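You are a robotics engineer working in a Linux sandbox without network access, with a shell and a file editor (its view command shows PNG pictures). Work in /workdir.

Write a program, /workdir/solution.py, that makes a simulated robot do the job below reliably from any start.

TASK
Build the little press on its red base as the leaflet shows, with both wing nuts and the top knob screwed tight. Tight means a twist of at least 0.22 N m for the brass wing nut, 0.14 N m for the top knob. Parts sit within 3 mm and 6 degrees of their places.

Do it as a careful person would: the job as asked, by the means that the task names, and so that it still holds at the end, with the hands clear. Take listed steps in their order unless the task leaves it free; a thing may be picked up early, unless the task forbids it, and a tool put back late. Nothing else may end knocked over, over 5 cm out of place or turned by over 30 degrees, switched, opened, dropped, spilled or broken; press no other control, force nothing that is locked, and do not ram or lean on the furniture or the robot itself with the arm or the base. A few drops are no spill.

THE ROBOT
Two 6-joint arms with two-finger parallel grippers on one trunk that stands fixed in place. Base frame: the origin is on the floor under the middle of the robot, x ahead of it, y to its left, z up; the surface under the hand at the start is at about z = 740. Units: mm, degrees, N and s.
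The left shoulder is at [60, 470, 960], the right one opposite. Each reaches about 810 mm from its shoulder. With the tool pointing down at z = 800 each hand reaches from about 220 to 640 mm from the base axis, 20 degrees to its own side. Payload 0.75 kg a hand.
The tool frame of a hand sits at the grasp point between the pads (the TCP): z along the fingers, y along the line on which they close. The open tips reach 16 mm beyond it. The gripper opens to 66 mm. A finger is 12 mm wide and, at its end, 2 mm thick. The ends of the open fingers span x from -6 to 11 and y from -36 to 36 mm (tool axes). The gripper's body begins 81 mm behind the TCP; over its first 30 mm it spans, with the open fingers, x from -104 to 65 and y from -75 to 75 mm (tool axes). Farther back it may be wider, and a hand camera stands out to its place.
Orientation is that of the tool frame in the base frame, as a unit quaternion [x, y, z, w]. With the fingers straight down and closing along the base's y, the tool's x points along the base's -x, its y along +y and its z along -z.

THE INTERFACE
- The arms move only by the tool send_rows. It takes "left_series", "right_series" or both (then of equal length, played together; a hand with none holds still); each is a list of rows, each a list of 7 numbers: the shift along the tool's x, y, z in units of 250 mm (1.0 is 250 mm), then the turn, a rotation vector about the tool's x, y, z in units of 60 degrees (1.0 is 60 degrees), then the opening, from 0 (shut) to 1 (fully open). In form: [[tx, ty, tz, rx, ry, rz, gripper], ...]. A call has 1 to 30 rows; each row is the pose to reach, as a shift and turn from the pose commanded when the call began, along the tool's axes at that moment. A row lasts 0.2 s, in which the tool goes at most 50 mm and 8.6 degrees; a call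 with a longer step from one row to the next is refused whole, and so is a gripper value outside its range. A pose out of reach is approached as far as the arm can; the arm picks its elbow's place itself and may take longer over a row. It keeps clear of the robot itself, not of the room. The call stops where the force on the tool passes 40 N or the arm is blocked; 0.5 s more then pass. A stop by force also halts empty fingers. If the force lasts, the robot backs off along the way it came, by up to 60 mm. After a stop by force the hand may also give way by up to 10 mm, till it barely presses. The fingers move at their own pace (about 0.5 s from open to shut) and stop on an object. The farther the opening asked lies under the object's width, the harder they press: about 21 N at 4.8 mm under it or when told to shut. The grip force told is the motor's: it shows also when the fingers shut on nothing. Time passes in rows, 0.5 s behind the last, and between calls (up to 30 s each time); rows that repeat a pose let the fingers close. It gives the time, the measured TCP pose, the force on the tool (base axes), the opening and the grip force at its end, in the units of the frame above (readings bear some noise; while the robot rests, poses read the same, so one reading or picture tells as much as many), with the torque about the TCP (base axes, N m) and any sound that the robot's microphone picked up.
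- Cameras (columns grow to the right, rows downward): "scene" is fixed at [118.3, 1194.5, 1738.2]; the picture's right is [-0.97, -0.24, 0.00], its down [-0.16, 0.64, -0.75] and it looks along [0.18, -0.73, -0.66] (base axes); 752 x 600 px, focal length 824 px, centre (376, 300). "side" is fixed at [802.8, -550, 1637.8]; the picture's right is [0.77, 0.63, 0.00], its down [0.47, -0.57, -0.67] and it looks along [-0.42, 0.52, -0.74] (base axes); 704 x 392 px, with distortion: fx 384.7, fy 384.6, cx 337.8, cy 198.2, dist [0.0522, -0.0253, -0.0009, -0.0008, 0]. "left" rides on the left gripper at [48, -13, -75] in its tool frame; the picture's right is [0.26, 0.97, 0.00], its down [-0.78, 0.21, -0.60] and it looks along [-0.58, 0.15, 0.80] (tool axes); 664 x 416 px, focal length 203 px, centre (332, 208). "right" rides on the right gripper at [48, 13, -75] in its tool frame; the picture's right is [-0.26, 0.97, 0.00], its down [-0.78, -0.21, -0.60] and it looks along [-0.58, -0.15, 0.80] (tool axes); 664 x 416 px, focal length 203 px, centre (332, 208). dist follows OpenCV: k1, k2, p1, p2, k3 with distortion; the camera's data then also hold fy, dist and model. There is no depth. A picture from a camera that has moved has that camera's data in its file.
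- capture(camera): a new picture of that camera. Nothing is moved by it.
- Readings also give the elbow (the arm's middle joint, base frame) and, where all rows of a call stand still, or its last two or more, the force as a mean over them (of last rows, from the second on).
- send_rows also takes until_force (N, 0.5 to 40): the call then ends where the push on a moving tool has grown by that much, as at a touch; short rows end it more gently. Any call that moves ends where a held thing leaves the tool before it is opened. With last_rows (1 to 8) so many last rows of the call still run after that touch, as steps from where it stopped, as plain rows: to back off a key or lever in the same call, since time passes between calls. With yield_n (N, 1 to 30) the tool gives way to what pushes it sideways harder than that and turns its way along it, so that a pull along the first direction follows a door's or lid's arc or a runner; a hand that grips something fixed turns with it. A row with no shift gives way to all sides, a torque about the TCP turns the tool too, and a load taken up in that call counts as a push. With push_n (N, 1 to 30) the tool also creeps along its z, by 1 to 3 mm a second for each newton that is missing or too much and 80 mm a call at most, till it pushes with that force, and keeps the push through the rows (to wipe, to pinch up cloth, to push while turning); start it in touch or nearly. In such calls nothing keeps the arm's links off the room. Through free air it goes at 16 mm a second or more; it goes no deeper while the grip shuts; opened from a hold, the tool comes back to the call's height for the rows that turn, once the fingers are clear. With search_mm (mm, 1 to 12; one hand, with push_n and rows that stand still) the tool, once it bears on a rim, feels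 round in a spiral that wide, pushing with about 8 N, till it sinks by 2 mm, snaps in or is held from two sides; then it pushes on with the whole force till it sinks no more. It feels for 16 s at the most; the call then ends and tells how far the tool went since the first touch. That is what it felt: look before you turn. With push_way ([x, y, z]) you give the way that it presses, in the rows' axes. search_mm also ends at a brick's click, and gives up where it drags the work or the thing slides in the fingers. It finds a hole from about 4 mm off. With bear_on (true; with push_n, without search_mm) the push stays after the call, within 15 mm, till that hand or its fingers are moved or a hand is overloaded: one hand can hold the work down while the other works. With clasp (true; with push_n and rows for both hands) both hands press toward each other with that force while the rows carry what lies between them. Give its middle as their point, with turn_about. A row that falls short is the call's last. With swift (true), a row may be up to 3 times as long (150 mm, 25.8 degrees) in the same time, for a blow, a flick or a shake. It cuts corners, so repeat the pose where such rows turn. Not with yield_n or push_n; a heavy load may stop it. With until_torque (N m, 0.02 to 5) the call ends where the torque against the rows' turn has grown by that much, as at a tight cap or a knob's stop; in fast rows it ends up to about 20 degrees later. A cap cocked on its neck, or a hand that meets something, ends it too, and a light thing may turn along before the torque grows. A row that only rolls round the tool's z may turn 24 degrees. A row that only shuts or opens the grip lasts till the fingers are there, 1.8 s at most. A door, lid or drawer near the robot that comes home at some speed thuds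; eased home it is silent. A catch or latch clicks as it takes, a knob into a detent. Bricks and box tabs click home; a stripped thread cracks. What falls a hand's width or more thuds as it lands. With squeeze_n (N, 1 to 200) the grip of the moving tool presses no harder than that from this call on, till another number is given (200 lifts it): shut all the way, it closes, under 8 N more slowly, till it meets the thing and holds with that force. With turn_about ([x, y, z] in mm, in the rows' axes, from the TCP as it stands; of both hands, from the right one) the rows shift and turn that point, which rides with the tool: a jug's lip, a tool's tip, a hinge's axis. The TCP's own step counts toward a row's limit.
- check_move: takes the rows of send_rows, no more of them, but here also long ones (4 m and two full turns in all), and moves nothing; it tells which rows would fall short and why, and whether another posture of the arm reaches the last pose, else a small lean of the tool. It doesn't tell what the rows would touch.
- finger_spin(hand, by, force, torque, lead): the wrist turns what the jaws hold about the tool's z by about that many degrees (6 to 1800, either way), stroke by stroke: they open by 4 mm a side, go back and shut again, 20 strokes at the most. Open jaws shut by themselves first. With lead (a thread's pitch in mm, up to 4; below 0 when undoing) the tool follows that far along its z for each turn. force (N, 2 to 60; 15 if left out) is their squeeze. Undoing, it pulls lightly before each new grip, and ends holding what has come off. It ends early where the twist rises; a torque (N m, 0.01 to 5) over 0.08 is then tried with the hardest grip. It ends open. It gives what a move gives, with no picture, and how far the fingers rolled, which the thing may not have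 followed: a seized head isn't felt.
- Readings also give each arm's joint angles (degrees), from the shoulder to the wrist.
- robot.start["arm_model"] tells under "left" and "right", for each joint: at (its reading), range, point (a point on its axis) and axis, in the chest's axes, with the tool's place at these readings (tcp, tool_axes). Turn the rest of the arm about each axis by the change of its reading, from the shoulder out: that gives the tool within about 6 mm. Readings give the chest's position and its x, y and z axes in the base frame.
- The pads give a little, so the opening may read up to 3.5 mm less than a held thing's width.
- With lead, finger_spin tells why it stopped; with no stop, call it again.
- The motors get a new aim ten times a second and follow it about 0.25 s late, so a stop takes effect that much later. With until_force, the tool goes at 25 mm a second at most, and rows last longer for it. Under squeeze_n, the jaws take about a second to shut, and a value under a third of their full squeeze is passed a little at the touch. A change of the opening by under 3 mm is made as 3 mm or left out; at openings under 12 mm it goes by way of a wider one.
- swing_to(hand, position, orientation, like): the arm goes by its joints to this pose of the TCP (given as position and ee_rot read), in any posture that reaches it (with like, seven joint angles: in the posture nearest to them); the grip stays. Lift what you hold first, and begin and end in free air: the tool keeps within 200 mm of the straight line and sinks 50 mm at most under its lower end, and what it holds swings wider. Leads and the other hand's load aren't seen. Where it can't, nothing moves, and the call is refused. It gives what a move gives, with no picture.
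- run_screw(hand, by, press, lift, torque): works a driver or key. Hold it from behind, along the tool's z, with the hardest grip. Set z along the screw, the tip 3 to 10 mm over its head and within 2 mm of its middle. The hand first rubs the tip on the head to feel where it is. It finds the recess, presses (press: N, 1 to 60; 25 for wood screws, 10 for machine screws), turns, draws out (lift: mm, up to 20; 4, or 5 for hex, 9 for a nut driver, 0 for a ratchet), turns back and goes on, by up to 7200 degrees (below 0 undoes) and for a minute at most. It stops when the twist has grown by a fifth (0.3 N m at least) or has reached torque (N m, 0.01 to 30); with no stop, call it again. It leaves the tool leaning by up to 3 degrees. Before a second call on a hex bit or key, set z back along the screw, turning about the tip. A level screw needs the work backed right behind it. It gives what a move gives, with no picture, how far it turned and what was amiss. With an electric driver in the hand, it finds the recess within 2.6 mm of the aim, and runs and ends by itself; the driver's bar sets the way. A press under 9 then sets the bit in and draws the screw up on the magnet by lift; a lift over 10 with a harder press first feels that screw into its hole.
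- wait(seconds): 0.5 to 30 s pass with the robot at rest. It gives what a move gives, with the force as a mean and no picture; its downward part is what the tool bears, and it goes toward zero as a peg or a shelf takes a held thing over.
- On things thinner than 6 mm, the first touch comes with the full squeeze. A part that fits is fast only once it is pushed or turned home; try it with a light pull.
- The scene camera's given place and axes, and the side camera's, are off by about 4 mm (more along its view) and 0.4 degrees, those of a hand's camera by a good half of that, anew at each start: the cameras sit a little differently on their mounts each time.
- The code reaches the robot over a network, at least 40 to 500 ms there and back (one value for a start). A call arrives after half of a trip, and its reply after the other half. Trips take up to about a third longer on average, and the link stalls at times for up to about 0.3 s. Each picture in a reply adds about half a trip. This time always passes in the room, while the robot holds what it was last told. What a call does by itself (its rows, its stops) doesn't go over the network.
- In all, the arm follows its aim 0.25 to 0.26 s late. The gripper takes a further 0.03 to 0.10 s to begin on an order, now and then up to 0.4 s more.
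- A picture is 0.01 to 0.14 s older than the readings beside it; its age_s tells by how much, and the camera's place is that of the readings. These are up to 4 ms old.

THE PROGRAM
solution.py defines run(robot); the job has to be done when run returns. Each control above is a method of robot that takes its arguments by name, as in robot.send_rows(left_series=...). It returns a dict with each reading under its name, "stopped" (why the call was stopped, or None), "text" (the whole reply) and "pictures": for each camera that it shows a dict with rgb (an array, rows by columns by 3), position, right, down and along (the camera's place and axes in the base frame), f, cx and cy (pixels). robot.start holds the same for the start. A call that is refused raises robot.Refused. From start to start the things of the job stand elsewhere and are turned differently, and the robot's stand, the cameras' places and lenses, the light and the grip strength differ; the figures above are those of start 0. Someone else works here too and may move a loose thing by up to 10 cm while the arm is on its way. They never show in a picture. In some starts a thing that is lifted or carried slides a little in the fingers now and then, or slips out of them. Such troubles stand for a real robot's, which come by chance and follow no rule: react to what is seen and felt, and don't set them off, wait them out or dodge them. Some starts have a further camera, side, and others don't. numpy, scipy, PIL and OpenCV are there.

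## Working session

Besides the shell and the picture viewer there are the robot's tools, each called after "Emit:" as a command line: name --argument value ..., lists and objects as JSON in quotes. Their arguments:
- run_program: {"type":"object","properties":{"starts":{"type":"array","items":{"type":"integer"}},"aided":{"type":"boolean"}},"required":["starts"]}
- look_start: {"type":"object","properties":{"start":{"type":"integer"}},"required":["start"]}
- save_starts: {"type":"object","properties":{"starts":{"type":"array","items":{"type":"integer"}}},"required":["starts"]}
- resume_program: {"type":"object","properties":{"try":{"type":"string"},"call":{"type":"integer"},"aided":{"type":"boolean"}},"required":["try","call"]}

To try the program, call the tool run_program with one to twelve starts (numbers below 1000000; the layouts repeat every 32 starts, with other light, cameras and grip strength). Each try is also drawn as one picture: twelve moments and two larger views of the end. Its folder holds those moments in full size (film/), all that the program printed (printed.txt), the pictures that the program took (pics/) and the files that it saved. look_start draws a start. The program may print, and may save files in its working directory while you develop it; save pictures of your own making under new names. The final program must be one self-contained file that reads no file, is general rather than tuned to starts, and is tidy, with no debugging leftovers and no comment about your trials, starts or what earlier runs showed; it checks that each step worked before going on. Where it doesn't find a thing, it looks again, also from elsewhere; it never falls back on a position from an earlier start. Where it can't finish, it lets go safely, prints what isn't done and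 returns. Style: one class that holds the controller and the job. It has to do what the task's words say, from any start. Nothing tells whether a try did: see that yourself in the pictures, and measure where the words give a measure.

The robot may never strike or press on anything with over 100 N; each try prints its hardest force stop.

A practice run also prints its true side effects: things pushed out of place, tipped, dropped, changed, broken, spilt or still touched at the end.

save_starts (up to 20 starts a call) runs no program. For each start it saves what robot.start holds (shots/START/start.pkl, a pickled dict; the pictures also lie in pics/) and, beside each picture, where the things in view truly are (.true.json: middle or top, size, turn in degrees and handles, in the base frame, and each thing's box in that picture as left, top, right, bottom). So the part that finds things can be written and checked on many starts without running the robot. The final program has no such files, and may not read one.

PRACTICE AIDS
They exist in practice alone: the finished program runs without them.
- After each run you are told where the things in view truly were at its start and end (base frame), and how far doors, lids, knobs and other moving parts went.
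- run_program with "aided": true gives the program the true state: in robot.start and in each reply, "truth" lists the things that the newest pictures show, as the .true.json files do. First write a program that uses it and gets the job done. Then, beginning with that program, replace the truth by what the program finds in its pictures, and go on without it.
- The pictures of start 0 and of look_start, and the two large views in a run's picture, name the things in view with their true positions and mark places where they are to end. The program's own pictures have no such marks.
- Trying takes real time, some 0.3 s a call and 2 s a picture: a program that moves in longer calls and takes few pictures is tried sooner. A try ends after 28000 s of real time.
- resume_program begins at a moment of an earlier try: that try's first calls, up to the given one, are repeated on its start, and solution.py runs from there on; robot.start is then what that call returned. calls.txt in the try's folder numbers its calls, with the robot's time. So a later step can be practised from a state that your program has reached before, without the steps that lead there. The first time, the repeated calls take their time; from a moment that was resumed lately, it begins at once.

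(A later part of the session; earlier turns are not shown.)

```bash
cd /workdir/dev; cat src/65_hands.py
```

```text
    def bodies(self, *without):
        """The shapes and poses of all that stands on the table."""
        fixed = [(SHAPES[name], pose) for name, pose in (('base', self.base), ('leaflet', self.leaflet))
                 if pose is not None]
        away = (*without, *(arm.held for arm in self.arms))
        return fixed + [(part.kind.shape, part.pose) for part in self.parts if all(part is not it for it in away)]

    def forget(self, part):
        self.mistakes.append((part.kind, apply(part.pose, part.kind.middle)[:2]))
        self.parts = [other for other in self.parts if other is not part]

    def travel(self, arm, tool):
        """Takes the tool to a pose through free air, with the other arm out of the way."""
        for other in self.arms:
            if other is not arm:
                self.park(other)
        self.go_round(arm, joints_for(arm, tool))

    def park(self, arm):
        if not arm.parked:
            self.go_round(arm, PARKED * arm.mirror)
            arm.parked = True

    @staticmethod
    def outline(arm):
        """Points on the fingers and on what they hold."""
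        points = finger_points(max(arm.gap, arm.opening * FULL_GAP))
        return np.vstack([points, apply(arm.grip, arm.held.kind.points)]) if arm.held else points

    def go_round(self, arm, joints):
        path = room_in_joints(joints) > -8 and find_path(arm, joints, self.outline(arm), height_map(self.bodies()))
        if not path:
            raise RuntimeError('there is no free way')
        arm.parked = False
        self.drive(arm, path, hold=1)

    def slide(self, arm, *goals):
        """Takes the tool through poses along straight lines."""
        path = [arm.joints]
        for goal in goals:
            path += list(straight(arm, tool_pose(arm, path[-1]), goal))
        self.drive(arm, path[1:])

    def stand_off(self, arm, tool, away):
        """A tool pose drawn back along its axis, or upward where there is more room that way."""
        ways = [away * np.array(way) for way in (-tool[:3, Z], (0, 0, 1), -tool[:3, Z] / 2)]
        tools = np.array([shift(*way) @ tool for way in ways])
        joints = joints_for(arm, tools)
        clear = arm_clearance(arm, np.nan_to_num(joints), self.outline(arm), height_map(self.bodies()))
        return tools[(np.minimum(clear, 6) + np.minimum(room_in_joints(joints) + 5, 0) * 5 - (0, 0.5, 3)).argmax()]

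    def back_off(self, arm, away):
        self.slide(arm, self.stand_off(arm, tool_pose(arm), away))

    @staticmethod
    def nudged(arm, ways, twists, point):
        """The motors' aims that shift a point of the tool by each of the ways, and turn it about the upright.

        The sideways part is left to the wrist, whose joints have the least play.
        """
        aim = forward(arm.aim)
        wrist, lever = apply(aim, -HAND[:3, 3]), aim[:3, :3] @ (point + HAND[:3, 3])
        poses = []
        for way, twist in zip(np.reshape(ways, (-1, 3)), np.ravel(twists)):
            spin = (np.radians(twist) * lever + (-way[1], way[0], 0)) / lever[2]
            rise = shift(z=way[2] - np.cross(spin, lever)[2])
            poses.append(rise @ from_twist(np.r_[wrist, np.degrees(spin)]) @ shift(*-wrist) @ aim)
        aims = backward(np.array(poses))
        if np.isnan(aims).any():
            raise RuntimeError('it is out of reach')
        return aims

    def nudge(self, arm, ways, twists, point):
        if self.send(arm, self.nudged(arm, ways, twists, point)):
            raise RuntimeError('the arm was stopped on its way')

    @staticmethod
    def miss(arm, goal, point):
        tool = tool_pose(arm)
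        return apply(goal, point) - apply(tool, point), to_twist(goal @ inverse(tool))[3:]

    @staticmethod
    def upward_force(arm):
        return arm.reply[arm.side + '_contact_force'][2]

    def bears(self, arm):
        return self.upward_force(arm) > arm.free_force + 4

    def step_down(self, arm, goal, point, depth):
        """One step down, steered toward goal. Returns how far the tool sank."""
        way, spin = self.miss(arm, goal, point)
        self.nudge(arm, (*np.clip(0.7 * way[:2], -2, 2), -depth), 0.6 * spin[2], point)
        sunk = self.miss(arm, goal, point)[0][2] - way[2]
        if depth > 1 and sunk > 0.7 * depth:
            arm.free_force = np.clip((arm.free_force + self.upward_force(arm)) / 2, 2, 8)
        return sunk

    def settle(self, arm, goal, within, below, point=FINGERTIP):
        """Brings the tool to a pose from above, till a point of it is within so much sideways and in height.

        Returns whether it had to move.
        """
        touches = 0
        for step in range(14):
            way, spin = self.miss(arm, goal, point)
            aside, loose = np.hypot(*way[:2]), 1 + step / 10 + 0.5 * (touches > 0)
            if (aside < within * loose and abs(spin[2]) < (within + 0.3) * loose
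                    and -below - 2.5 * (touches > 0) < way[2] < below * loose):
                return step > 0
            if touches > 1 or not -14 < way[2] < below * loose or aside > 7 or np.linalg.norm(spin) > 3:
                self.slide(arm, *[shift(z=up) @ goal for up in ((16, 7) if way[2] > -14 else (7,))])
                touches = 0
            else:
                depth = max(-0.6 * way[2], 0)
                stuck = self.step_down(arm, goal, point, depth) < 0.5 * depth
                touches = touches + 1 if stuck and self.bears(arm) else 0
        raise RuntimeError('the hand does not come to rest in its place')

    def lower(self, arm, goal, point, slack=0.0, deepest=6):
        """Steers the tool down till it bears on something. Returns how high over goal it stays."""
        while (height := -self.miss(arm, goal, point)[0][2]) > -deepest and slack < (3 if self.bears(arm) else 13):
            slack = max(slack + 2.5 - self.step_down(arm, goal, point, 2.5), 0)
        return height

    def wiggle(self, arm, radius, twist, point):
        """Circles with a point of the tool, while it also swings to and fro about the upright."""
        angles = np.arange(1, 17) * np.pi / 4
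        radii = radius * np.minimum(1, np.linspace(0.4, 1.4, 16))
        ways = np.c_[radii * np.cos(angles), radii * np.sin(angles), 0 * angles]
        self.nudge(arm, np.vstack([ways, np.zeros(3)]), np.r_[twist * np.sin(1.5 * angles), 0], point)

    # -------------------------------------------------------------- looking

    def look(self, arm):
        picture = self.robot.capture(camera=arm.side)['pictures'][arm.side]
        arm.joints = backward(inverse(arm.shoulder) @ given_pose(picture) @ inverse(arm.given_mount))
        view = make_view(picture, tool_pose(arm) @ arm.mount)
        hide_fingers(view, arm.mount, arm.gap)
        return view

    def fixed_view(self, camera):
        picture = self.robot.capture(camera=camera)['pictures'][camera]
        return make_view(picture, given_pose(picture))

    def fixed_views(self):
        """Pictures of the cameras in the room, each set right by the base once that is known."""
        views = [self.fixed_view(camera) for camera in self.cameras]
        return views if self.base is None else self.set_right(views)

    def set_right(self, views):
        sound = []
        for view in views:
            fit = fit_base(view, self.base, spread(10, 10, 4, .3, .3, .3), 25, self.bodies()[2:])
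            if fit.quality > 0.25 and fit.weight > 80:
                view.pose = self.base @ inverse(fit.pose) @ view.pose
                sound.append(view)
        return sound

    def survey(self, round_number):
        """Pictures of the whole table, from other places in each round."""
        views = []
        for arm in self.arms:
            self.set_opening(arm, FULL_GAP)
            for joints in SURVEY + ELSEWHERE[round_number % len(ELSEWHERE)]:
                with suppress(RuntimeError):
                    self.travel(arm, tool_pose(arm, joints * arm.mirror))
                    views.append(self.look(arm))
            self.park(arm)
        return views + self.fixed_views()

    def take_stock(self):
        """Finds the loose parts: those that are still where they were, and the others anew."""
        for round_number in range(len(ELSEWHERE)):
            views = self.survey(round_number)
            if round_number == 0:
                self.leaflet = next(pose for pose in (find_leaflet(views, self.base), self.leaflet) if pose is not None)
                self.parts = [part for part in self.parts if part.seat is not None or self.is_there(part, views)]
            for name in 2 * ('wheel', 'hoop', 'beam', 'stave', 'nut', 'knob', 'plate'):
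                while self.missing(KINDS[name]) and self.find_another(KINDS[name], views):
                    pass
            if not any(map(self.missing, KINDS.values())):
                return

    def is_there(self, part, views):
        others = self.bodies(part)
        fits = [fit_part(view, part.kind, part.pose, spread(1, 1, 1, .5, .5, 1), others)
                for view in nearest_views(views, part.kind, spot_of(part.kind, part.pose), others)]
        return bool(fits) and np.mean([fit.quality for fit in fits]) > 0.35

    def missing(self, kind):
        return len(kind.seats) - sum(part.kind is kind for part in self.parts)

    def find_another(self, kind, views):
        """Adds the likeliest part of this kind that the pictures show on the table. Returns whether there is one."""
        best, most = None, 0.0
        for place, score in islice(likely_places(views, kind.name, self.bodies()), 4):
            score *= 0.6 ** sum(other is kind and np.linalg.norm(at - place) < 20 for other, at in self.mistakes)
            if 0.7 * score > most:
                pose, quality = identify(views, kind, place, self.bodies())
                middles = [(apply(part.pose, part.kind.middle) - apply(pose, kind.middle))[:2] for part in self.parts]
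                if quality > 0.28 and quality * score > most and all(np.linalg.norm(way) > 12 for way in middles):
                    best, most = pose, quality * score
        if most:
            self.parts.append(SimpleNamespace(kind=kind, pose=best, seat=None, done=False, turned=0.0, contrast=0.0))
        return most > 0

    def measure(self, view, part, guesses, slides, doubt):
        """Fits a part to a picture, from its present pose and from the likeliest of the guesses."""
        others = self.bodies(part)
        fit = fit_part(view, part.kind, part.pose, doubt, others)
        for guess in search_shape([view], part.kind.shape, guesses, slides, others)[:2]:
            if np.abs(to_twist(inverse(fit.pose) @ guess)).max() > 2:
                other = fit_part(view, part.kind, guess, 4 * doubt, others)
                swing = tilt_of(inverse(part.pose) @ other.pose)
                if other.sound and other.quality > fit.sound * (fit.quality + 0.03 + swing / 120):
                    fit = other
        if fit.sound:
            part.pose = fit.pose
        return fit

    def measure_lying(self, arm, part, reach):
        """Measures a part that has been lying about, in whichever way it may have come to lie."""
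        view, kind = self.look(arm), part.kind
        fit = self.measure(view, part, [part.pose], level_slides(reach, 1.5), spread(2, 2, 1, 1, 1, 4))
        other, = fit_resting([view], kind, spot_of(kind, part.pose), reach, self.bodies(part))
        if other.sound and other.quality > fit.quality + 0.03:
            ways = [other.pose, other.pose @ END_FOR_END] if kind.name == 'stave' else [other.pose]
            nearest = max(ways, key=lambda way: way[:3, Z] @ part.pose[:3, Z])
            part.contrast *= nearest[:3, Z] @ part.pose[:3, Z] > 0.8
            part.pose = nearest
        elif not fit.sound:
            self.forget(part)
            raise RuntimeError('it is not where it was')
        if kind.name == 'stave':
            part.contrast = min(part.contrast, 0.7) + band_contrast(view, part.pose, self.bodies(part))

    def tell_ends(self, part):
        """A stave's outline is much the same end for end: tells its foot from its top by its dark bands."""
        for arm, view in islice(self.look_round(self.arms, apply(part.pose, part.kind.middle), (80, 110), 8), 5):
            if self.measure(view, part, [part.pose], level_slides(6, 1), spread(2, 2, 1, 2, 2, 4)).sound:
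                part.contrast += band_contrast(view, part.pose, self.bodies(part))
            if abs(part.contrast) > 0.9:
                break
        if part.contrast < 0:
            part.pose = part.pose @ END_FOR_END
        part.contrast = 1.0

    def measure_held(self, arm, view, *grips):
        """Measures how a part sits in the fingers, in which it may have slid or swung."""
        part, tool = arm.held, tool_pose(arm)
        part.pose = tool @ arm.grip
        swings = np.r_[turn(Y, np.arange(-24, 25, 8)), turn(X, np.array([-18, -12, -6, 6, 12, 18]))]
        wide_swings = turn(Y, np.arange(-90, 91, 7.5))
        lever = np.kron(np.eye(2), part.pose[:3, :3]) @ carry_over(inverse(arm.grip) @ shift(*PAD))
        doubt = lever @ spread(1.5, .15, 1.5, .7, 1.5, .2 + arm.plan.width / 50) @ lever.T
        for turns in (swings, wide_swings):
            guesses = tool @ np.array([*shift(*PAD) @ turns @ shift(*-PAD) @ arm.grip, *grips])
            if self.measure(view, part, guesses, level_slides(6, 1) @ tool[:3, [X, Z, Y]].T, doubt).sound:
                break
        arm.grip = inverse(tool) @ part.pose

    def base_error(self, view, others):
        """The move that takes the base from where it is to where this picture has it."""
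        fit = fit_shape(view, SHAPES['base'], self.base, spread(.7, .7, .7, .15, .15, .15), others, (3, 2, 2))
        return fit.pose @ inverse(self.base) if fit.quality > 0.3 else np.eye(4)

    def sight_seat(self, view, part, place, rise=0):
        """Whether a picture shows a part at its place in the press; it is then taken to be there."""
        error = self.base_error(view, self.bodies()[2:])
        fit = fit_seated(view, part.kind, error @ place, rise, self.bodies(part))
        off = to_twist(inverse(error @ place) @ fit.pose)
        plain = fit.sound and (part.kind.name != 'hoop' or fit.quality > 0.52)
        if plain and np.linalg.norm(off[:2]) < 2.5 and tilt_of(fit.pose) < 5:
            part.pose = place @ shift(z=off[2] * (rise > 0)) @ turn(Z, yaw_of(inverse(place) @ fit.pose) * part.kind.round)
            return True
        return False

    def check_seat(self, arm, part, place, rise=0):
        """Makes sure that a part is at its place, looking from elsewhere if need be, or finds how it lies instead."""
        views = [self.look(arm)]
        others = self.look_round(self.arms, apply(place, part.kind.middle), (80, 110), 8)
        while not self.sight_seat(views[-1], part, place, rise):
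            if len(views) == 3 or (more := next(others, None)) is None:
                guesses = [shift(z=up) @ place for up in (0, 6, 12)]
                if not any([self.measure(view, part, guesses, level_slides(8, 1), spread(2, 2, 3, 3, 3, 4)).sound
                            for view in views]):
                    self.forget(part)
                raise RuntimeError('it does not sit right')
            views.append(more[1])

    # -------------------------------------------------------------- taking and setting down

    @staticmethod
    def grasp_pose(plan):
        """The tool pose for a grasp on a part as it lies, with the fingertips clear of the table."""
        part, level = plan.part, levelled(plan.part.kind, plan.part.pose) @ plan.grasp
        tool = shift(*apply(part.pose @ plan.grasp, PAD) - apply(level, PAD)) @ level
        lowest = apply(tool, finger_points(plan.width + part.kind.spare))[:, 2].min()
        return shift(z=max(TABLE_Z + 1.5 - lowest, 0)) @ tool

    def pick_up(self, plan):
        """Takes a part in the planned grasp. Returns False if it lies otherwise than the plan assumed."""
        arm, part, planned = plan.arm, plan.part, self.grasp_pose(plan)
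        self.set_opening(arm, FULL_GAP)
        self.travel(arm, self.stand_off(arm, planned, 95 if part.kind.name == 'beam' else 60))
        self.measure_lying(arm, part, 20)
        if part.kind.name == 'stave' and part.contrast < 0.35:
            self.tell_ends(part)
            return False
        change = to_twist(inverse(planned) @ self.grasp_pose(plan))
        if np.linalg.norm(change[:3]) > 9 or np.linalg.norm(change[3:]) > 12:
            return False
        self.set_opening(arm, plan.width + part.kind.spare)
        self.slide(arm, self.stand_off(arm, self.grasp_pose(plan), 25))
        self.measure(self.look(arm), part, [part.pose], level_slides(6, 1), spread(2, 2, .7, .7, .7, 4))
        goal = self.grasp_pose(plan)
        self.settle(arm, goal, 1.0, 2.0)
        if tilt_of(part.pose) > 45 and apply(goal, FINGERTIP)[2] < TABLE_Z + 8:
            self.lower(arm, goal, FINGERTIP)
            self.relax(arm)
        self.set_gap(arm, 0, hold=2)
        leeway = 9 if part.kind.name == 'nut' and plan.seat is None else 4
        if abs(arm.gap + 1 - plan.width) > leeway or arm.gap < plan.width / 2:
            self.set_gap(arm, plan.width + part.kind.spare)
            raise RuntimeError('the grip missed')
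        untouched = inverse(tool_pose(arm)) @ part.pose
        off = to_twist(shift(*-PAD) @ untouched @ plan.grasp @ shift(*PAD))
        arm.held, arm.plan = part, plan
        arm.grip = shift(*PAD) @ from_twist(off * (1, 0, 1, 1, 1, 0)) @ shift(*-PAD) @ inverse(plan.grasp)
        self.draw_near(arm)
        self.slide(arm, shift(z=18) @ tool_pose(arm))
        self.measure_held(arm, self.look(arm), untouched)
        return True

    def draw_near(self, arm):
        """Slides the gripped part over the free table toward the shoulder, till that is strong enough to lift it."""
        tool, weight = tool_pose(arm), arm.held.kind.weight
        if strain(arm.joints, weight) < MOST_STRAIN + 0.3:
            return
        share, facing = np.linspace(0, 2, 31), arm.stand @ turn(Z, arm.joints[0])
        swings = turn(Z, np.outer(np.arange(-21, 22, 1.5), np.minimum(share, 1)))
        paths = joints_for(arm, facing @ swings @ shift(-120 * np.maximum(share - 1, 0)) @ inverse(facing) @ tool)
        clear = arm_clearance(arm, np.nan_to_num(paths).reshape(-1, 6), self.outline(arm), height_map(self.bodies()))
        clear = np.minimum.accumulate(np.where(room_in_joints(paths) > -6, clear.reshape(-1, len(share)), -2), 1)
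        lengths = np.linalg.norm(paths - arm.joints, axis=2)
        costs = np.maximum(strain(paths, weight), MOST_STRAIN) + lengths / 300 - np.minimum(clear, 6) / 20
        way, end = np.unravel_index(np.where(clear > 0, costs, np.inf).argmin(), costs.shape)
        self.drive(arm, paths[way, :end + 1], free=False, slow=2)

    @staticmethod
    def tool_for(arm, target):
        """The tool pose that puts the held part at target; a round part may stay turned as it is."""
        spin = yaw_of(arm.plan.grasp @ arm.grip) if arm.held.kind.round else 0
        return target @ turn(Z, spin) @ inverse(arm.grip)

    def let_go(self, arm, spare):
        part = arm.held
        part.pose = tool_pose(arm) @ arm.grip
        self.relax(arm)
        arm.held, arm.free_force = None, 3.5
        self.set_gap(arm, arm.plan.width + spare, hold=1)
        self.back_off(arm, 85 if part.kind.name == 'beam' else 45)

    def set_down(self, arm, target):
        """Sets the held part down on the table; one that is to tip into its rest is not pressed on it."""
        self.travel(arm, shift(z=25) @ self.tool_for(arm, target))
        self.measure_held(arm, self.look(arm))
        goal = self.tool_for(arm, target)
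        self.slide(arm, shift(z=6) @ goal)
        tipping = nearest_rest(arm.held.kind, target)[2, :3] @ target[2, :3] < 0.98
        self.lower(arm, goal, arm.grip[:3, 3], deepest=-1 if tipping else 6)
        self.let_go(arm, arm.held.kind.spare)

    def put_aside(self, arm):
        """Sets the held part down on a free spot, as upright as the grip allows, or where it came from."""
        kind, layers = arm.held.kind, height_map(self.bodies())
        puts = np.vstack([[levelled(kind, arm.plan.origin)], free_places(kind, kind.stands, layers, self.base)[0]])
        costs = station_costs(arm, puts @ inverse(arm.grip), arm.plan.width + kind.spare, 15, layers, 8, kind.weight)
        for best in (costs + tilt_of(puts) / 10).argsort()[:4]:
            with suppress(RuntimeError):
                if arm.held:
                    self.set_down(arm, puts[best])
        if arm.held:
            self.lower(arm, shift(z=TABLE_Z - arm.held.pose[2, 3]) @ tool_pose(arm), FINGERTIP)
            self.let_go(arm, kind.spare)

    def relay(self, plan):
        """Sets the held part down on the table, to be taken again in another grasp."""
        self.set_down(plan.arm, plan.target)
        plan.part.pose = plan.rest
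        self.measure_lying(plan.arm, plan.part, 20)

    # -------------------------------------------------------------- fitting parts into the press

    def sight_place(self, arm, target):
        """Looks at the held part and at the base. Returns the tool pose that puts the part at target."""
        view = self.look(arm)
        self.measure_held(arm, view)
        error = self.base_error(view, self.bodies()[2:] + [(arm.held.kind.shape, arm.held.pose)])
        goal = self.tool_for(arm, error @ target)
        if abs(to_twist(arm.grip @ arm.plan.grasp)[4]) > 10:
            layers = height_map(self.bodies())
            if np.isinf(station_costs(arm, (shift(z=2) @ goal)[None], arm.gap, 25, layers, 1)):
                raise RuntimeError('it has swung too far in the fingers')
        return goal

    def bring_in(self, plan):
        """Lowers the held part into its place, aiming a little to another side in each further attempt."""
        arm, kind = plan.arm, plan.part.kind
        self.travel(arm, shift(z=kind.entry + 25) @ self.tool_for(arm, plan.target))
        for attempt in range(7):
            pivot = shift(z=kind.foot[2] or 400) @ turn(Z, 137.5 * attempt)
            target = plan.target @ pivot @ turn(X, np.degrees(1.4 * (attempt > 1) / pivot[2, 3])) @ inverse(pivot)
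            goal = self.sight_place(arm, target)
            self.slide(arm, *[shift(z=kind.entry + up) @ goal for up in (20, 11)])
            goal = self.sight_place(arm, target)
            point = apply(arm.grip, kind.foot)
            self.settle(arm, shift(z=kind.entry + 6) @ goal, 0.7, 4, point)
            over_staves = apply(goal, finger_points(arm.gap))[:, 2].min() - TABLE_Z - FLOOR_Z - STAVE_HEIGHT
            deepest = np.clip(over_staves - 2.5, -1.5, 6) if kind.name == 'hoop' else 6
            left = self.lower(arm, goal, point, 0, deepest)
            for radius in (2, 3.5):
                if left > 2.5:
                    self.wiggle(arm, radius, 0.6 * radius * (kind.name == 'beam'), point)
                    left = self.lower(arm, goal, point, 2, deepest)
            if left < 2.5 and (not kind.pitch or self.catch_thread(arm, point)):
                return
            self.slide(arm, shift(z=kind.entry + 12 - max(left, 0)) @ tool_pose(arm))
        raise RuntimeError('it does not go in')

    def catch_thread(self, arm, point):
        """Gives the held part its first turn on the stud, and tries with a light pull whether it holds."""
        tool = tool_pose(arm)
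        axis = apply(tool, point)
        turns = turn(Z, -np.linspace(0, FIRST_TURN, 10)[1:])
        path = joints_for(arm, shift(*axis - (0, 0, 2)) @ turns @ shift(*-axis) @ tool)
        self.drive(arm, path[np.logical_and.accumulate(room_in_joints(path) > -7)], free=False)
        height = apply(tool_pose(arm), point)[2]
        for _ in range(12):
            self.nudge(arm, (0, 0, 3), 0, point)
            if self.upward_force(arm) < -10:
                return True
            if apply(tool_pose(arm), point)[2] > height + 4:
                break
        return False

    def fit_in(self, plan):
        arm, part, kind = plan.arm, plan.part, plan.part.kind
        self.bring_in(plan)
        self.let_go(arm, 11 if kind.name == 'hoop' else kind.spare if kind.pitch else 16)
        place = plan.target if kind.pitch else shift(z=-kind.drop) @ plan.target
        part.pose = place
        self.check_seat(arm, part, place)
        part.seat, part.done = plan.seat, not kind.pitch
        self.shunned[kind.name][:] = 0
```

```bash
cd /workdir/dev; cat src/50_plan.py; sed -n 1,145p src/20_shapes.py
```

```text
# ------------------------------------------------------------------ grasps and plans

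PAD = np.array([3.6, 0.0, 11.0])
RELAY_COST = 5.0
FIRST_TURN = 60
TABLE_FRONT = 200
BEAM_SEAT = shift(z=74) @ turn(Z, 90)
ELBOW_ROOM = SimpleNamespace(pieces=[rod(210, 0, 1)])
END_FOR_END = shift(z=STAVE_HEIGHT) @ turn(X, 180)


def around(angles, x=0.0, z=0.0):
    """Places at radius x and height z whose y lies along the radius."""
    return turn(Z, np.array(angles, float)) @ shift(x, 0, z) @ turn(Z, -90)


def grasp_family(places, width, most_lean, cost=0.0, final=True, step=10.0):
    """Tool poses that close along the y of the places. Only final ones can bring a part into the press."""
    leans = np.unique(np.linspace(-most_lean, most_lean, 2 * round(most_lean / step) + 1))
    return [(place @ turn(Z, half) @ turn(Y, lean) @ DOWN @ shift(*-PAD), width, cost, final)
            for place in places for half in (0, 180) for lean in leans]


def finger_depth(shape, grasp, width):
    """How deep the closing fingers would cut into a shape in a grasp."""
    points = apply(grasp, np.vstack([finger_points(width + more) for more in (2, 5, 9)]))
    return -np.maximum.reduceat(points @ shape.planes[:, :3].T + shape.planes[:, 3], shape.first, -1).min()


def stave_grasps():
    """Grasps on a stave's slats, shallower where the next slat is in the way.

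    They are the dearer the more the hand camera then looks along the stave.
    """
    for slat in (-22.6, 0, 22.6):
        for deep, width, _, final in grasp_family(shift(-STAVE_RADIUS) @ around([slat], 49.9, 70), 8, 70):
            for step in (0, 2, 4, 6):
                pose = shift(*step * deep[:2, Z], 0.7 * step) @ deep
                if finger_depth(SHAPES['stave'], pose, width) < -0.3:
                    break
            corners = apply(inverse(pose), box(-8, -8, -28, 28, 0, STAVE_HEIGHT)[:4]).reshape(2, 2, 3) - CAMERA
            near_edge = corners[corners[:, 1, 0].argmax()]
            foot, top = np.degrees(np.arctan2(near_edge[:, 0], near_edge[:, 2]))
            yield pose, width, abs(slat) / 30 + step / 4 + 3 * ramp(foot - top, 15, 0), final


def nut_pinches():
    """Grasps aslant across a lying wing nut, for one that can be got at from one side only."""
    for angle, x, z, width, cost in ((0, 14, 13, 19, 6), (18, 11, 11, 24.5, 5), (35, 9, 11, 28, 5),
                                     (52, 5, 10.5, 34, 2), (72, 1.7, 12.5, 39.5, 4)):
        places = shift([-x, x], 0, z) @ turn(X, -90) @ turn(Z, [-angle, angle])
        yield from grasp_family(places, width, 60, cost, False, 5)


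def resting(shape, tilt):
    """The pose of a shape, tilted so, that lies on the table with its middle over the origin."""
    corners = apply(tilt, shape.corners)
    return shift(*-(corners.min(0) + corners.max(0))[:2] / 2, -corners[:, 2].min()) @ tilt


def make_kind(name, seats, grasps, period, entry, spare, look_alike=0, drop=0.0, foot=(0, 0, 0), pitch=0.0,
              weight=0.0, axis=X, rests=(0,), rolls=(0,), puts=((0, 0),)):
    """What there is to know about one kind of part.

    seats: its places on the base; drop: how high over them it is let go; entry: how much higher
    its point foot first meets them; period and look_alike: the turns after which it fits and looks
    the same again; spare: how much wider than the part the fingers open; pitch: that of its thread;
    weight: in N, where it matters; rests: the tilts about axis in which it may lie, and rolls: how it may then roll;
    puts: the tilts in which it may be set down, each with the one in which it then comes to rest.
    """
    shape = SHAPES[name]
    points = thinned(shape.points, 7)
    nearness = cKDTree(points)
    poses, widths, costs, final = (np.array(column) for column in zip(*grasps))
    depths = np.array([finger_depth(shape, pose, width) for pose, width in zip(poses, widths)])
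    usable = (depths < 1) & (nearness.query(apply(poses, HAND_BODY))[0].min(1) > THICK + 8)
    poses, widths, costs, final = (column[usable] for column in (poses, widths, costs + ramp(depths, -0.5, 1), final))
    lies = []
    for tilt in rests:
        for roll in rolls if tilt == 90 else (0,):
            rest = resting(shape, turn(axis, tilt) @ turn(Z, roll))
            span = 360 if tilt % 180 else look_alike
            count = max(1, round(np.radians(span) * np.hypot(*apply(rest, points)[:, :2].T).max() / 7.5))
            lies.append(turn(Z, (np.arange(count) - count // 2) * span / count) @ rest)
    return SimpleNamespace(
        name=name, shape=shape, points=points, radius=np.hypot(*points[:, :2].T).max(), seats=seats,
        middle=(points.min(0) + points.max(0)) / 2, turns=turn(Z, np.arange(0, 360, period)), round=period <= 20,
        entry=entry, spare=spare, drop=drop, foot=foot, pitch=pitch, look_alike=look_alike, lies=lies,
        rests=[resting(shape, turn(axis, tilt)) for tilt in rests],
        stands=np.array([[resting(shape, turn(axis, tilt)) for tilt in put] for put in puts]),
        weight=weight, grasps=poses, widths=widths, costs=costs, final=final)


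HALF_ROUND = range(0, 180, 30)
KINDS = {kind.name: kind for kind in (
    make_kind('plate', [shift(z=FLOOR_Z)], grasp_family(around(range(0, 180, 15), z=18), 15.4, 57, step=9.5),
              period=15, entry=6, spare=24),
    make_kind('stave', list(turn(Z, np.arange(5) * 72) @ shift(STAVE_RADIUS + 0.2, 0, FLOOR_Z)),
              [*stave_grasps(), *grasp_family([shift(-3.5, 0, 70)], 57, 126, 4, step=14),
               *grasp_family(shift(-3.5, 0, [36, 9]), 57, 168, 4.5, False, 14)],
              period=360, entry=7.5, spare=20, look_alike=360,
              axis=Y, rests=(0, 86, -90, 180), puts=((0, 0), (86, 86), (-90, -90))),
    make_kind('hoop', [shift(z=72)], grasp_family(around(range(0, 360, 20), 58.1, 10), 3.2, 42),
              period=20, entry=5, spare=20, drop=19),
    make_kind('beam', [BEAM_SEAT],
              grasp_family(around([90], z=59), 32, 63) + grasp_family(around(HALF_ROUND, z=88), 17.5, 63, 2, False),
              period=180, entry=31, spare=24, look_alike=180, foot=(0, 0, 50), weight=3.5, rests=(0, 112)),
    make_kind('nut', [shift(0, side * POST_Y, 146) for side in (-1, 1)],
              grasp_family(around([0], z=14.5), 41.5, 170, step=5)
              + grasp_family([shift(0, 2, 5.6) @ turn(X, -90)], 11.3, 35, 3, False, 5)
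              + list(nut_pinches()),
              period=15, entry=2, spare=16, look_alike=180, drop=7, pitch=1.25,
              rests=(0, 90, 119), rolls=(0, -14, 14), puts=((0, 0), (18, 0), (35, 0), (90, 90), (119, 119))),
    make_kind('wheel', [BEAM_SEAT @ shift(z=96)],
              grasp_family(around([a + b for a in (22, 45, 68) for b in range(0, 360, 90)], 41, 7), 8, 50),
              period=90, entry=13.5, spare=18, look_alike=90),
    make_kind('knob', [BEAM_SEAT @ shift(z=108)],
              grasp_family(around(HALF_ROUND[1:], z=18), 26, 52) + grasp_family(around([0], z=18), 26, 179),
              period=15, entry=2, spare=20, drop=6, pitch=1.0,
              rests=(0, 62, 90, 180), puts=((0, 0), (18, 0), (62, 62), (90, 90))))}


def nearest_rest(kind, pose):
    return max(kind.rests, key=lambda rest: rest[2, :3] @ pose[2, :3])


def spot_of(kind, pose):
    """The place on the table at which a part's nearest way to rest comes nearest to pose."""
    rest = nearest_rest(kind, pose)
    spot = pose @ inverse(rest)
    yaw = turn(Z, np.degrees(np.arctan2(spot[1, 0] - spot[0, 1], spot[0, 0] + spot[1, 1])))
    return shift(*(apply(pose, kind.middle) - apply(yaw @ rest, kind.middle))[:2], TABLE_Z) @ yaw


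def levelled(kind, pose):
    """A part's pose without the slant that it cannot have, or need not be gripped with, on the table."""
    level = spot_of(kind, pose) @ nearest_rest(kind, pose)
    rise = apply(pose, kind.middle)[2] - apply(level, kind.middle)[2]
    return shift(z=rise) @ level if rise < 5 and level[2, :3] @ pose[2, :3] > 0.92 else pose


def station_costs(arm, tools, gap, lift, layers, leeway, weight=0.0):
    """How awkward each tool pose is, with the way up from it; infinite where it is not to be had."""
    lean, points = 180 - tilt_of(tools), finger_points(gap)
    costs = np.full(lean.shape, np.inf)
    steep = lean < 75
    joints, raised = joints_for(arm, tools[steep]), joints_for(arm, shift(z=lift) @ tools[steep])
    room = np.minimum(room_in_joints(joints), room_in_joints(raised))
    awkward = np.square(np.maximum(10 - room, 0) / 7) + np.square(lean[steep] / 30) + np.square(joints[:, 5] / 170)
    if weight:
        awkward += np.square(np.maximum(strain(raised, weight) - MOST_STRAIN + 0.3, 0) / 0.35)
        awkward += np.square(np.maximum(48 - raised[:, 2], 0) / 5)
    awkward[room < -5] = np.inf
    within = np.flatnonzero(room >= -5)
    for first in range(0, len(within), 300):
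        some = within[first:first + 300]
        clear = arm_clearance(arm, joints[some], points, layers)
        awkward[some] += np.where(clear < 0, np.inf, 12 * np.square(np.maximum(1 - clear / leeway, 0)))
    costs[steep] = awkward
    return costs


def grasp_costs(arms, kind, poses, spare, lift, layers, leeway=8):
    """The cost of each grasp on a part at each of the poses: poses by arms by grasps."""
    costs = np.zeros((len(poses), len(arms), len(kind.grasps)))
    for width in np.unique(kind.widths):
        tools, gap = poses[:, None] @ kind.grasps[kind.widths == width], min(width + spare, FULL_GAP)
        for number, arm in enumerate(arms):
            costs[:, number, kind.widths == width] = station_costs(arm, tools, gap, lift, layers, leeway, kind.weight)
    return costs


def goal_costs(arms, kind, seat, layers):
    """The poses in which a part may be let go over a seat, and the cost of each grasp there."""
    goals = shift(z=kind.drop) @ seat @ kind.turns
    costs = np.where(kind.final, grasp_costs(arms, kind, goals, 10, kind.entry + 25, layers, 3.5), np.inf)
    if kind.pitch:
        steps = FIRST_TURN * len(goals) // 360
        costs = np.max([np.roll(costs, step, 0) for step in range(steps + 1)], 0)
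        for number, arm in enumerate(arms):
            roll = joints_for(arm, goals[:, None] @ kind.grasps)[..., 5]
            costs[:, number][roll > JOINT_HIGH[5] - FIRST_TURN] = np.inf
    return goals, costs


def free_places(kind, ways, layers, base):
    """Poses in which a part may be set down in these ways, and those it then rests in.

    They are spread over the free table, beginning where both arms reach.
    """
    taken = (layers[0] > TABLE_Z).astype(np.uint8).reshape(MAP_SIZE)
    edge = base[0, 3] - TABLE_FRONT + 10 + kind.middle[2] * (kind.name != 'beam')
    taken[:int(edge - MAP_CORNER[0]) // MAP_CELL] = 1
    free = cv2.distanceTransform(1 - taken, cv2.DIST_L2, 3) * MAP_CELL

    def room(points):
        return free[tuple(np.moveaxis((points[..., :2] - MAP_CORNER) // MAP_CELL, -1, 0).astype(int))]

    count, apart, yaw_step = (24, 60, 30) if len(ways) * len(kind.grasps) < 400 else (10, 85, 72)
    spots = np.mgrid[-180:170:10, -500:501:10].reshape(2, -1).T + base[:2, 3]
    merit = np.minimum(room(spots) - kind.radius, 45) - np.abs(spots[:, 1]) / 12 - spots[:, 0] / 20
    merit[np.hypot(spots[:, 0] - 60, np.abs(spots[:, 1]) + 470) < 640] += 100
    merit[room(spots) < min(kind.radius, 45) + 14] = -np.inf
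    chosen = []
    while len(chosen) < count and np.isfinite(merit.max()):
        chosen.append(spots[merit.argmax()])
        merit[np.linalg.norm(spots - chosen[-1], axis=1) < apart] = -np.inf
    places = np.array([shift(*spot, TABLE_Z) @ turn(Z, yaw) @ way
                       for spot in chosen for yaw in range(0, 360, yaw_step) for way in ways]).reshape(-1, 2, 4, 4)
    return places[room(apply(places, kind.points)).min((1, 2)) > 12].swapaxes(0, 1)


def relay_costs(arms, kind, puts, stands, at_goals, layers):
    """The cost of each grasp for setting a part down in each of the puts and going on from there."""
    at_puts = grasp_costs(arms, kind, puts, kind.spare, 15, layers)
    at_stands = at_puts[cKDTree(puts.reshape(-1, 16)).query(stands.reshape(-1, 16))[1]] + kind.costs
    finish = np.where((tilt_of(stands) < 10)[:, None, None], at_goals.min(0), np.inf)
    via = np.full(at_puts.shape, np.inf)
    for _ in range(3):
        rest = (at_stands + np.minimum(finish, via.min(0))).min((1, 2), keepdims=True)
        via = at_puts + rest + RELAY_COST
    return via


def plan_leg(arms, part, at_start, targets, rests, onward):
    """The best of the moves that take a part to one of the targets, from which the onward costs are given."""
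    total = at_start + onward
    target, arm, grasp = np.unravel_index(total.argmin(), total.shape)
    return SimpleNamespace(part=part, cost=total.min(), arm=arms[arm], grasp=part.kind.grasps[grasp], seat=None,
                           width=part.kind.widths[grasp], origin=part.pose, target=targets[target], rest=rests[target])


def cheapest(plans):
    return min(plans, key=lambda plan: plan.cost)


# ------------------------------------------------------------------ models of the things

GROUND, RED, SHADE, WOOD, BRASS, BLACK, STEEL, FINGER, HOLE, PAPER = range(10)
PAINTS = np.array([[1, 1, 1], [.85, .28, .33], [.36, .07, .09], [1.05, .74, .55],
                   [.9, .66, .18], [.25, .27, .32], [1, 1, 1.15], [.3, .3, .36], [.3, .3, .35], [1.3, 1.3, 1.45]])
OPPONENT = np.array([[.4, .45, .15], [1.3, -1.3, 0], [.7, .7, -1.4]], np.float32)


def box(x0, x1, y0, y1, z0, z1):
    return np.array([[x, y, z] for x in (x0, x1) for y in (y0, y1) for z in (z0, z1)], float)


def lathe(profile, sides=24, x=0.0, y=0.0):
    angles = np.arange(sides) * 2 * np.pi / sides
    return np.array([[x + r * np.cos(a), y + r * np.sin(a), z] for r, z in profile for a in angles])


def rod(radius, z0, z1, sides=20, x=0.0, y=0.0):
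    return lathe([(radius, z0), (radius, z1)], sides, x, y)


def ring(profile, first, last, count):
    cuts = apply(turn(Z, np.linspace(first, last, count + 1)), [(r, 0, z) for r, z in profile])
    return [np.vstack(pair) for pair in pairwise(cuts)]


def arc(r0, r1, z0, z1, first, last, count):
    return ring([(r0, z0), (r0, z1), (r1, z0), (r1, z1)], first, last, count)


def make_shape(pieces, step=2.0):
    """A body of convex pieces, each (corners, paint) or (corners, top paint, side paint).

    Holds the planes of the faces, for casting rays, and points along the edges, for fitting.
    """
    planes, first, paint, samples = [], [], [], []
    for number, (corners, *paints) in enumerate(pieces):
        hull = ConvexHull(corners)
        alike = (np.abs(hull.equations[:, None] - hull.equations) * [1, 1, 1, .02]).max(2) < 2e-3
        faces, face_of = np.unique(alike.argmax(1), return_inverse=True)
        face_of = face_of + len(planes)
        first.append(len(planes))
        planes += list(hull.equations[faces])
        paint += [paints[0] if plane[2] > .5 else paints[-1] for plane in hull.equations[faces]]
        for a, neighbours in enumerate(hull.neighbors):
            for opposite, b in enumerate(neighbours):
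                if a < b and face_of[a] != face_of[b]:
                    start, end = corners[np.delete(hull.simplices[a], opposite)]
                    length = np.linalg.norm(end - start)
                    count = max(1, round(length / step))
                    samples += [[*(start + (end - start) * (k + .5) / count), *(end - start) / length,
                                 face_of[a], face_of[b], number] for k in range(count)]
    samples, planes = np.array(samples), np.array(planes, np.float32)
    faces = samples[:, 6:8].astype(int)
    return SimpleNamespace(
        pieces=[piece[0] for piece in pieces], corners=np.vstack([piece[0] for piece in pieces]),
        planes=planes, first=np.array(first), paint=np.array(paint),
        owner=np.repeat(np.arange(len(first)), np.diff(first + [len(planes)])),
        points=samples[:, :3], along=samples[:, 3:6], faces=faces, piece=samples[:, 8].astype(int),
        sharp=(planes[faces[:, 0], :3] * planes[faces[:, 1], :3]).sum(1) < .88)


FLOOR_Z = 14.0
POST_Y = 88.0
STAVE_RADIUS = 50.0
STAVE_HEIGHT = 80.0


def base_pieces():
    red = arc(69.5, 74.9, FLOOR_Z, 26.2, -172.5, 172.5, 16)
    for slot in range(0, 360, 72):
        red += arc(40.7, 44.7, FLOOR_Z, 19.3, slot - 26.2, slot + 26.2, 6)
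        red += arc(55.4, 60.5, FLOOR_Z, 21.5, slot - 26.2, slot + 26.2, 6)
    steel = []
    for side in (-1, 1):
        red += [box(-15.7, 15.7, side * 65, side * 120.2, 0, 10),
                box(-97.5, -68.5, side * 9.2, side * 12.5, FLOOR_Z, 22.2)]
        steel += [rod(7, 10, 123.7, 16, y=side * POST_Y),
                  lathe([(3.3, 123.7), (3.3, 153), (1.8, 155)], 16, y=side * POST_Y)]
    return ([(piece, RED, SHADE) for piece in red] + [(piece, STEEL) for piece in steel]
            + [(rod(72.4, 0, FLOOR_Z, 32), SHADE), (box(-97.5, -68.5, -12.5, 12.5, 10, FLOOR_Z), SHADE)])


def plate_pieces():
    radii = [ring + side for ring in (31, 26, 21, 16, 11) for side in (0.8, -0.8)]
    holes = [(rod(radius, 2, 3.02 + 0.02 * k, 24), STEEL if k % 2 else HOLE) for k, radius in enumerate(radii)]
    return holes + [(rod(40, 0, 3, 40), STEEL), (rod(4, 3, 13, 16), STEEL), (rod(7.7, 13, 27), STEEL)]


def stave_pieces():
    slats = [(apply(turn(Z, angle), box(45.8, 54, -8.6, 8.6, 0, STAVE_HEIGHT)), WOOD) for angle in (-22.6, 0, 22.6)]
    bands = arc(53.7, 56, 15.5, 24.6, -31.3, 31.3, 6) + arc(53.7, 58.2, 47, 57.8, -31.4, 31.4, 6)
    return [(corners - (STAVE_RADIUS, 0, 0), paint) for corners, paint in slats + [(band, BLACK) for band in bands]]


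def beam_pieces():
    holes = [(rod(4, 70.5, 71.55, 16, x=x), BLACK) for x in (-POST_Y, POST_Y)]
    return holes + [(rod(43.3, 0, 11.5, 32), WOOD), (box(-105, 105, -16, 16, 50.3, 71.5), WOOD),
                    (rod(14.8, 11.5, 17.6), BLACK), (rod(6.5, 17.6, 92.5, 16), STEEL),
                    (apply(turn(Z, 30), rod(13, 71.5, 75, 6)), BRASS), (rod(9.3, 92.5, 96), STEEL),
                    (box(-4.9, 4.9, -4.9, 4.9, 96, 106), STEEL), (lathe([(3, 106), (3, 113), (1.8, 115)], 12), STEEL)]


def wheel_pieces():
    pieces = ring([(37, 0), (37, 11.8), (42.9, 11.8), (45, 9.8), (45, 2), (42.9, 0)], 0, 360, 24)
    for quarter in turn(Z, np.arange(4) * 90):
        pieces += [apply(quarter, box(5.5, 11.7, -11.7, 11.7, 0, 11.8)),
                   apply(quarter @ shift(z=6) @ turn(Y, 90), rod(3.5, 11.7, 38, 12))]
    return [(piece, RED) for piece in pieces]


def nut_pieces():
    wing = [(6.3, 1.75), (17.1, 6.5), (20.5, 12.1), (20.5, 18.6), (17, 22.4), (13.1, 22.1), (9, 15)]
    return [(rod(8.8, 0, 11), BRASS)] + [
        (np.array([[side * x, y, z] for x, z in wing for y in (-1.8, 1.8)]), BRASS) for side in (-1, 1)]


def leaflet_pieces():
    slant = turn(Z, -90) @ turn(X, 60)
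    return [(apply(slant, box(-210, 210, low, high, -1, 0)), PAPER) for low, high in pairwise(np.linspace(0, 297, 13))]


def finger_pieces(gap):
    root = [(18.7, y, -34.9) for y in (7.1, 24.6)]
    wedge = ([(x, y, 16.2) for x in (-1.25, 8.5) for y in (0, 1.6)] + root
             + [(-26.1, y, -52.6) for y in (7, 23)] + [(x, y, -57.5) for x in (-22.7, 20.5) for y in (7.2, 24)])
    knuckle = root + [(17.8 + 9.9 * np.cos(a), y, -49.3 + 9.9 * np.sin(a))
                      for a in np.radians(np.arange(-90, 60, 20)) for y in (7.1, 26)]
    pieces = np.array(wedge), np.array(knuckle), box(-18.5, 20.5, 7.7, 23.7, -80, -57)
    return [((piece + (0, gap / 2, 0)) * (1, side, 1), FINGER) for side in (1, -1) for piece in pieces]


SHAPES = {
    'base': make_shape(base_pieces(), 2.5),
    'leaflet': make_shape(leaflet_pieces(), 10),
    'plate': make_shape(plate_pieces(), 1.5),
    'stave': make_shape(stave_pieces()),
    'hoop': make_shape([(piece, STEEL) for piece in arc(56.5, 59.7, 0, 16, 0, 360, 40)], 3),
    'beam': make_shape(beam_pieces()),
    'nut': make_shape(nut_pieces(), 1.0),
    'wheel': make_shape(wheel_pieces()),
    'knob': make_shape([(rod(13.4, 10.8, 22.2, 24), BLACK), (rod(7, 0, 10.8, 16), BRASS)], 1.0),
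}
```

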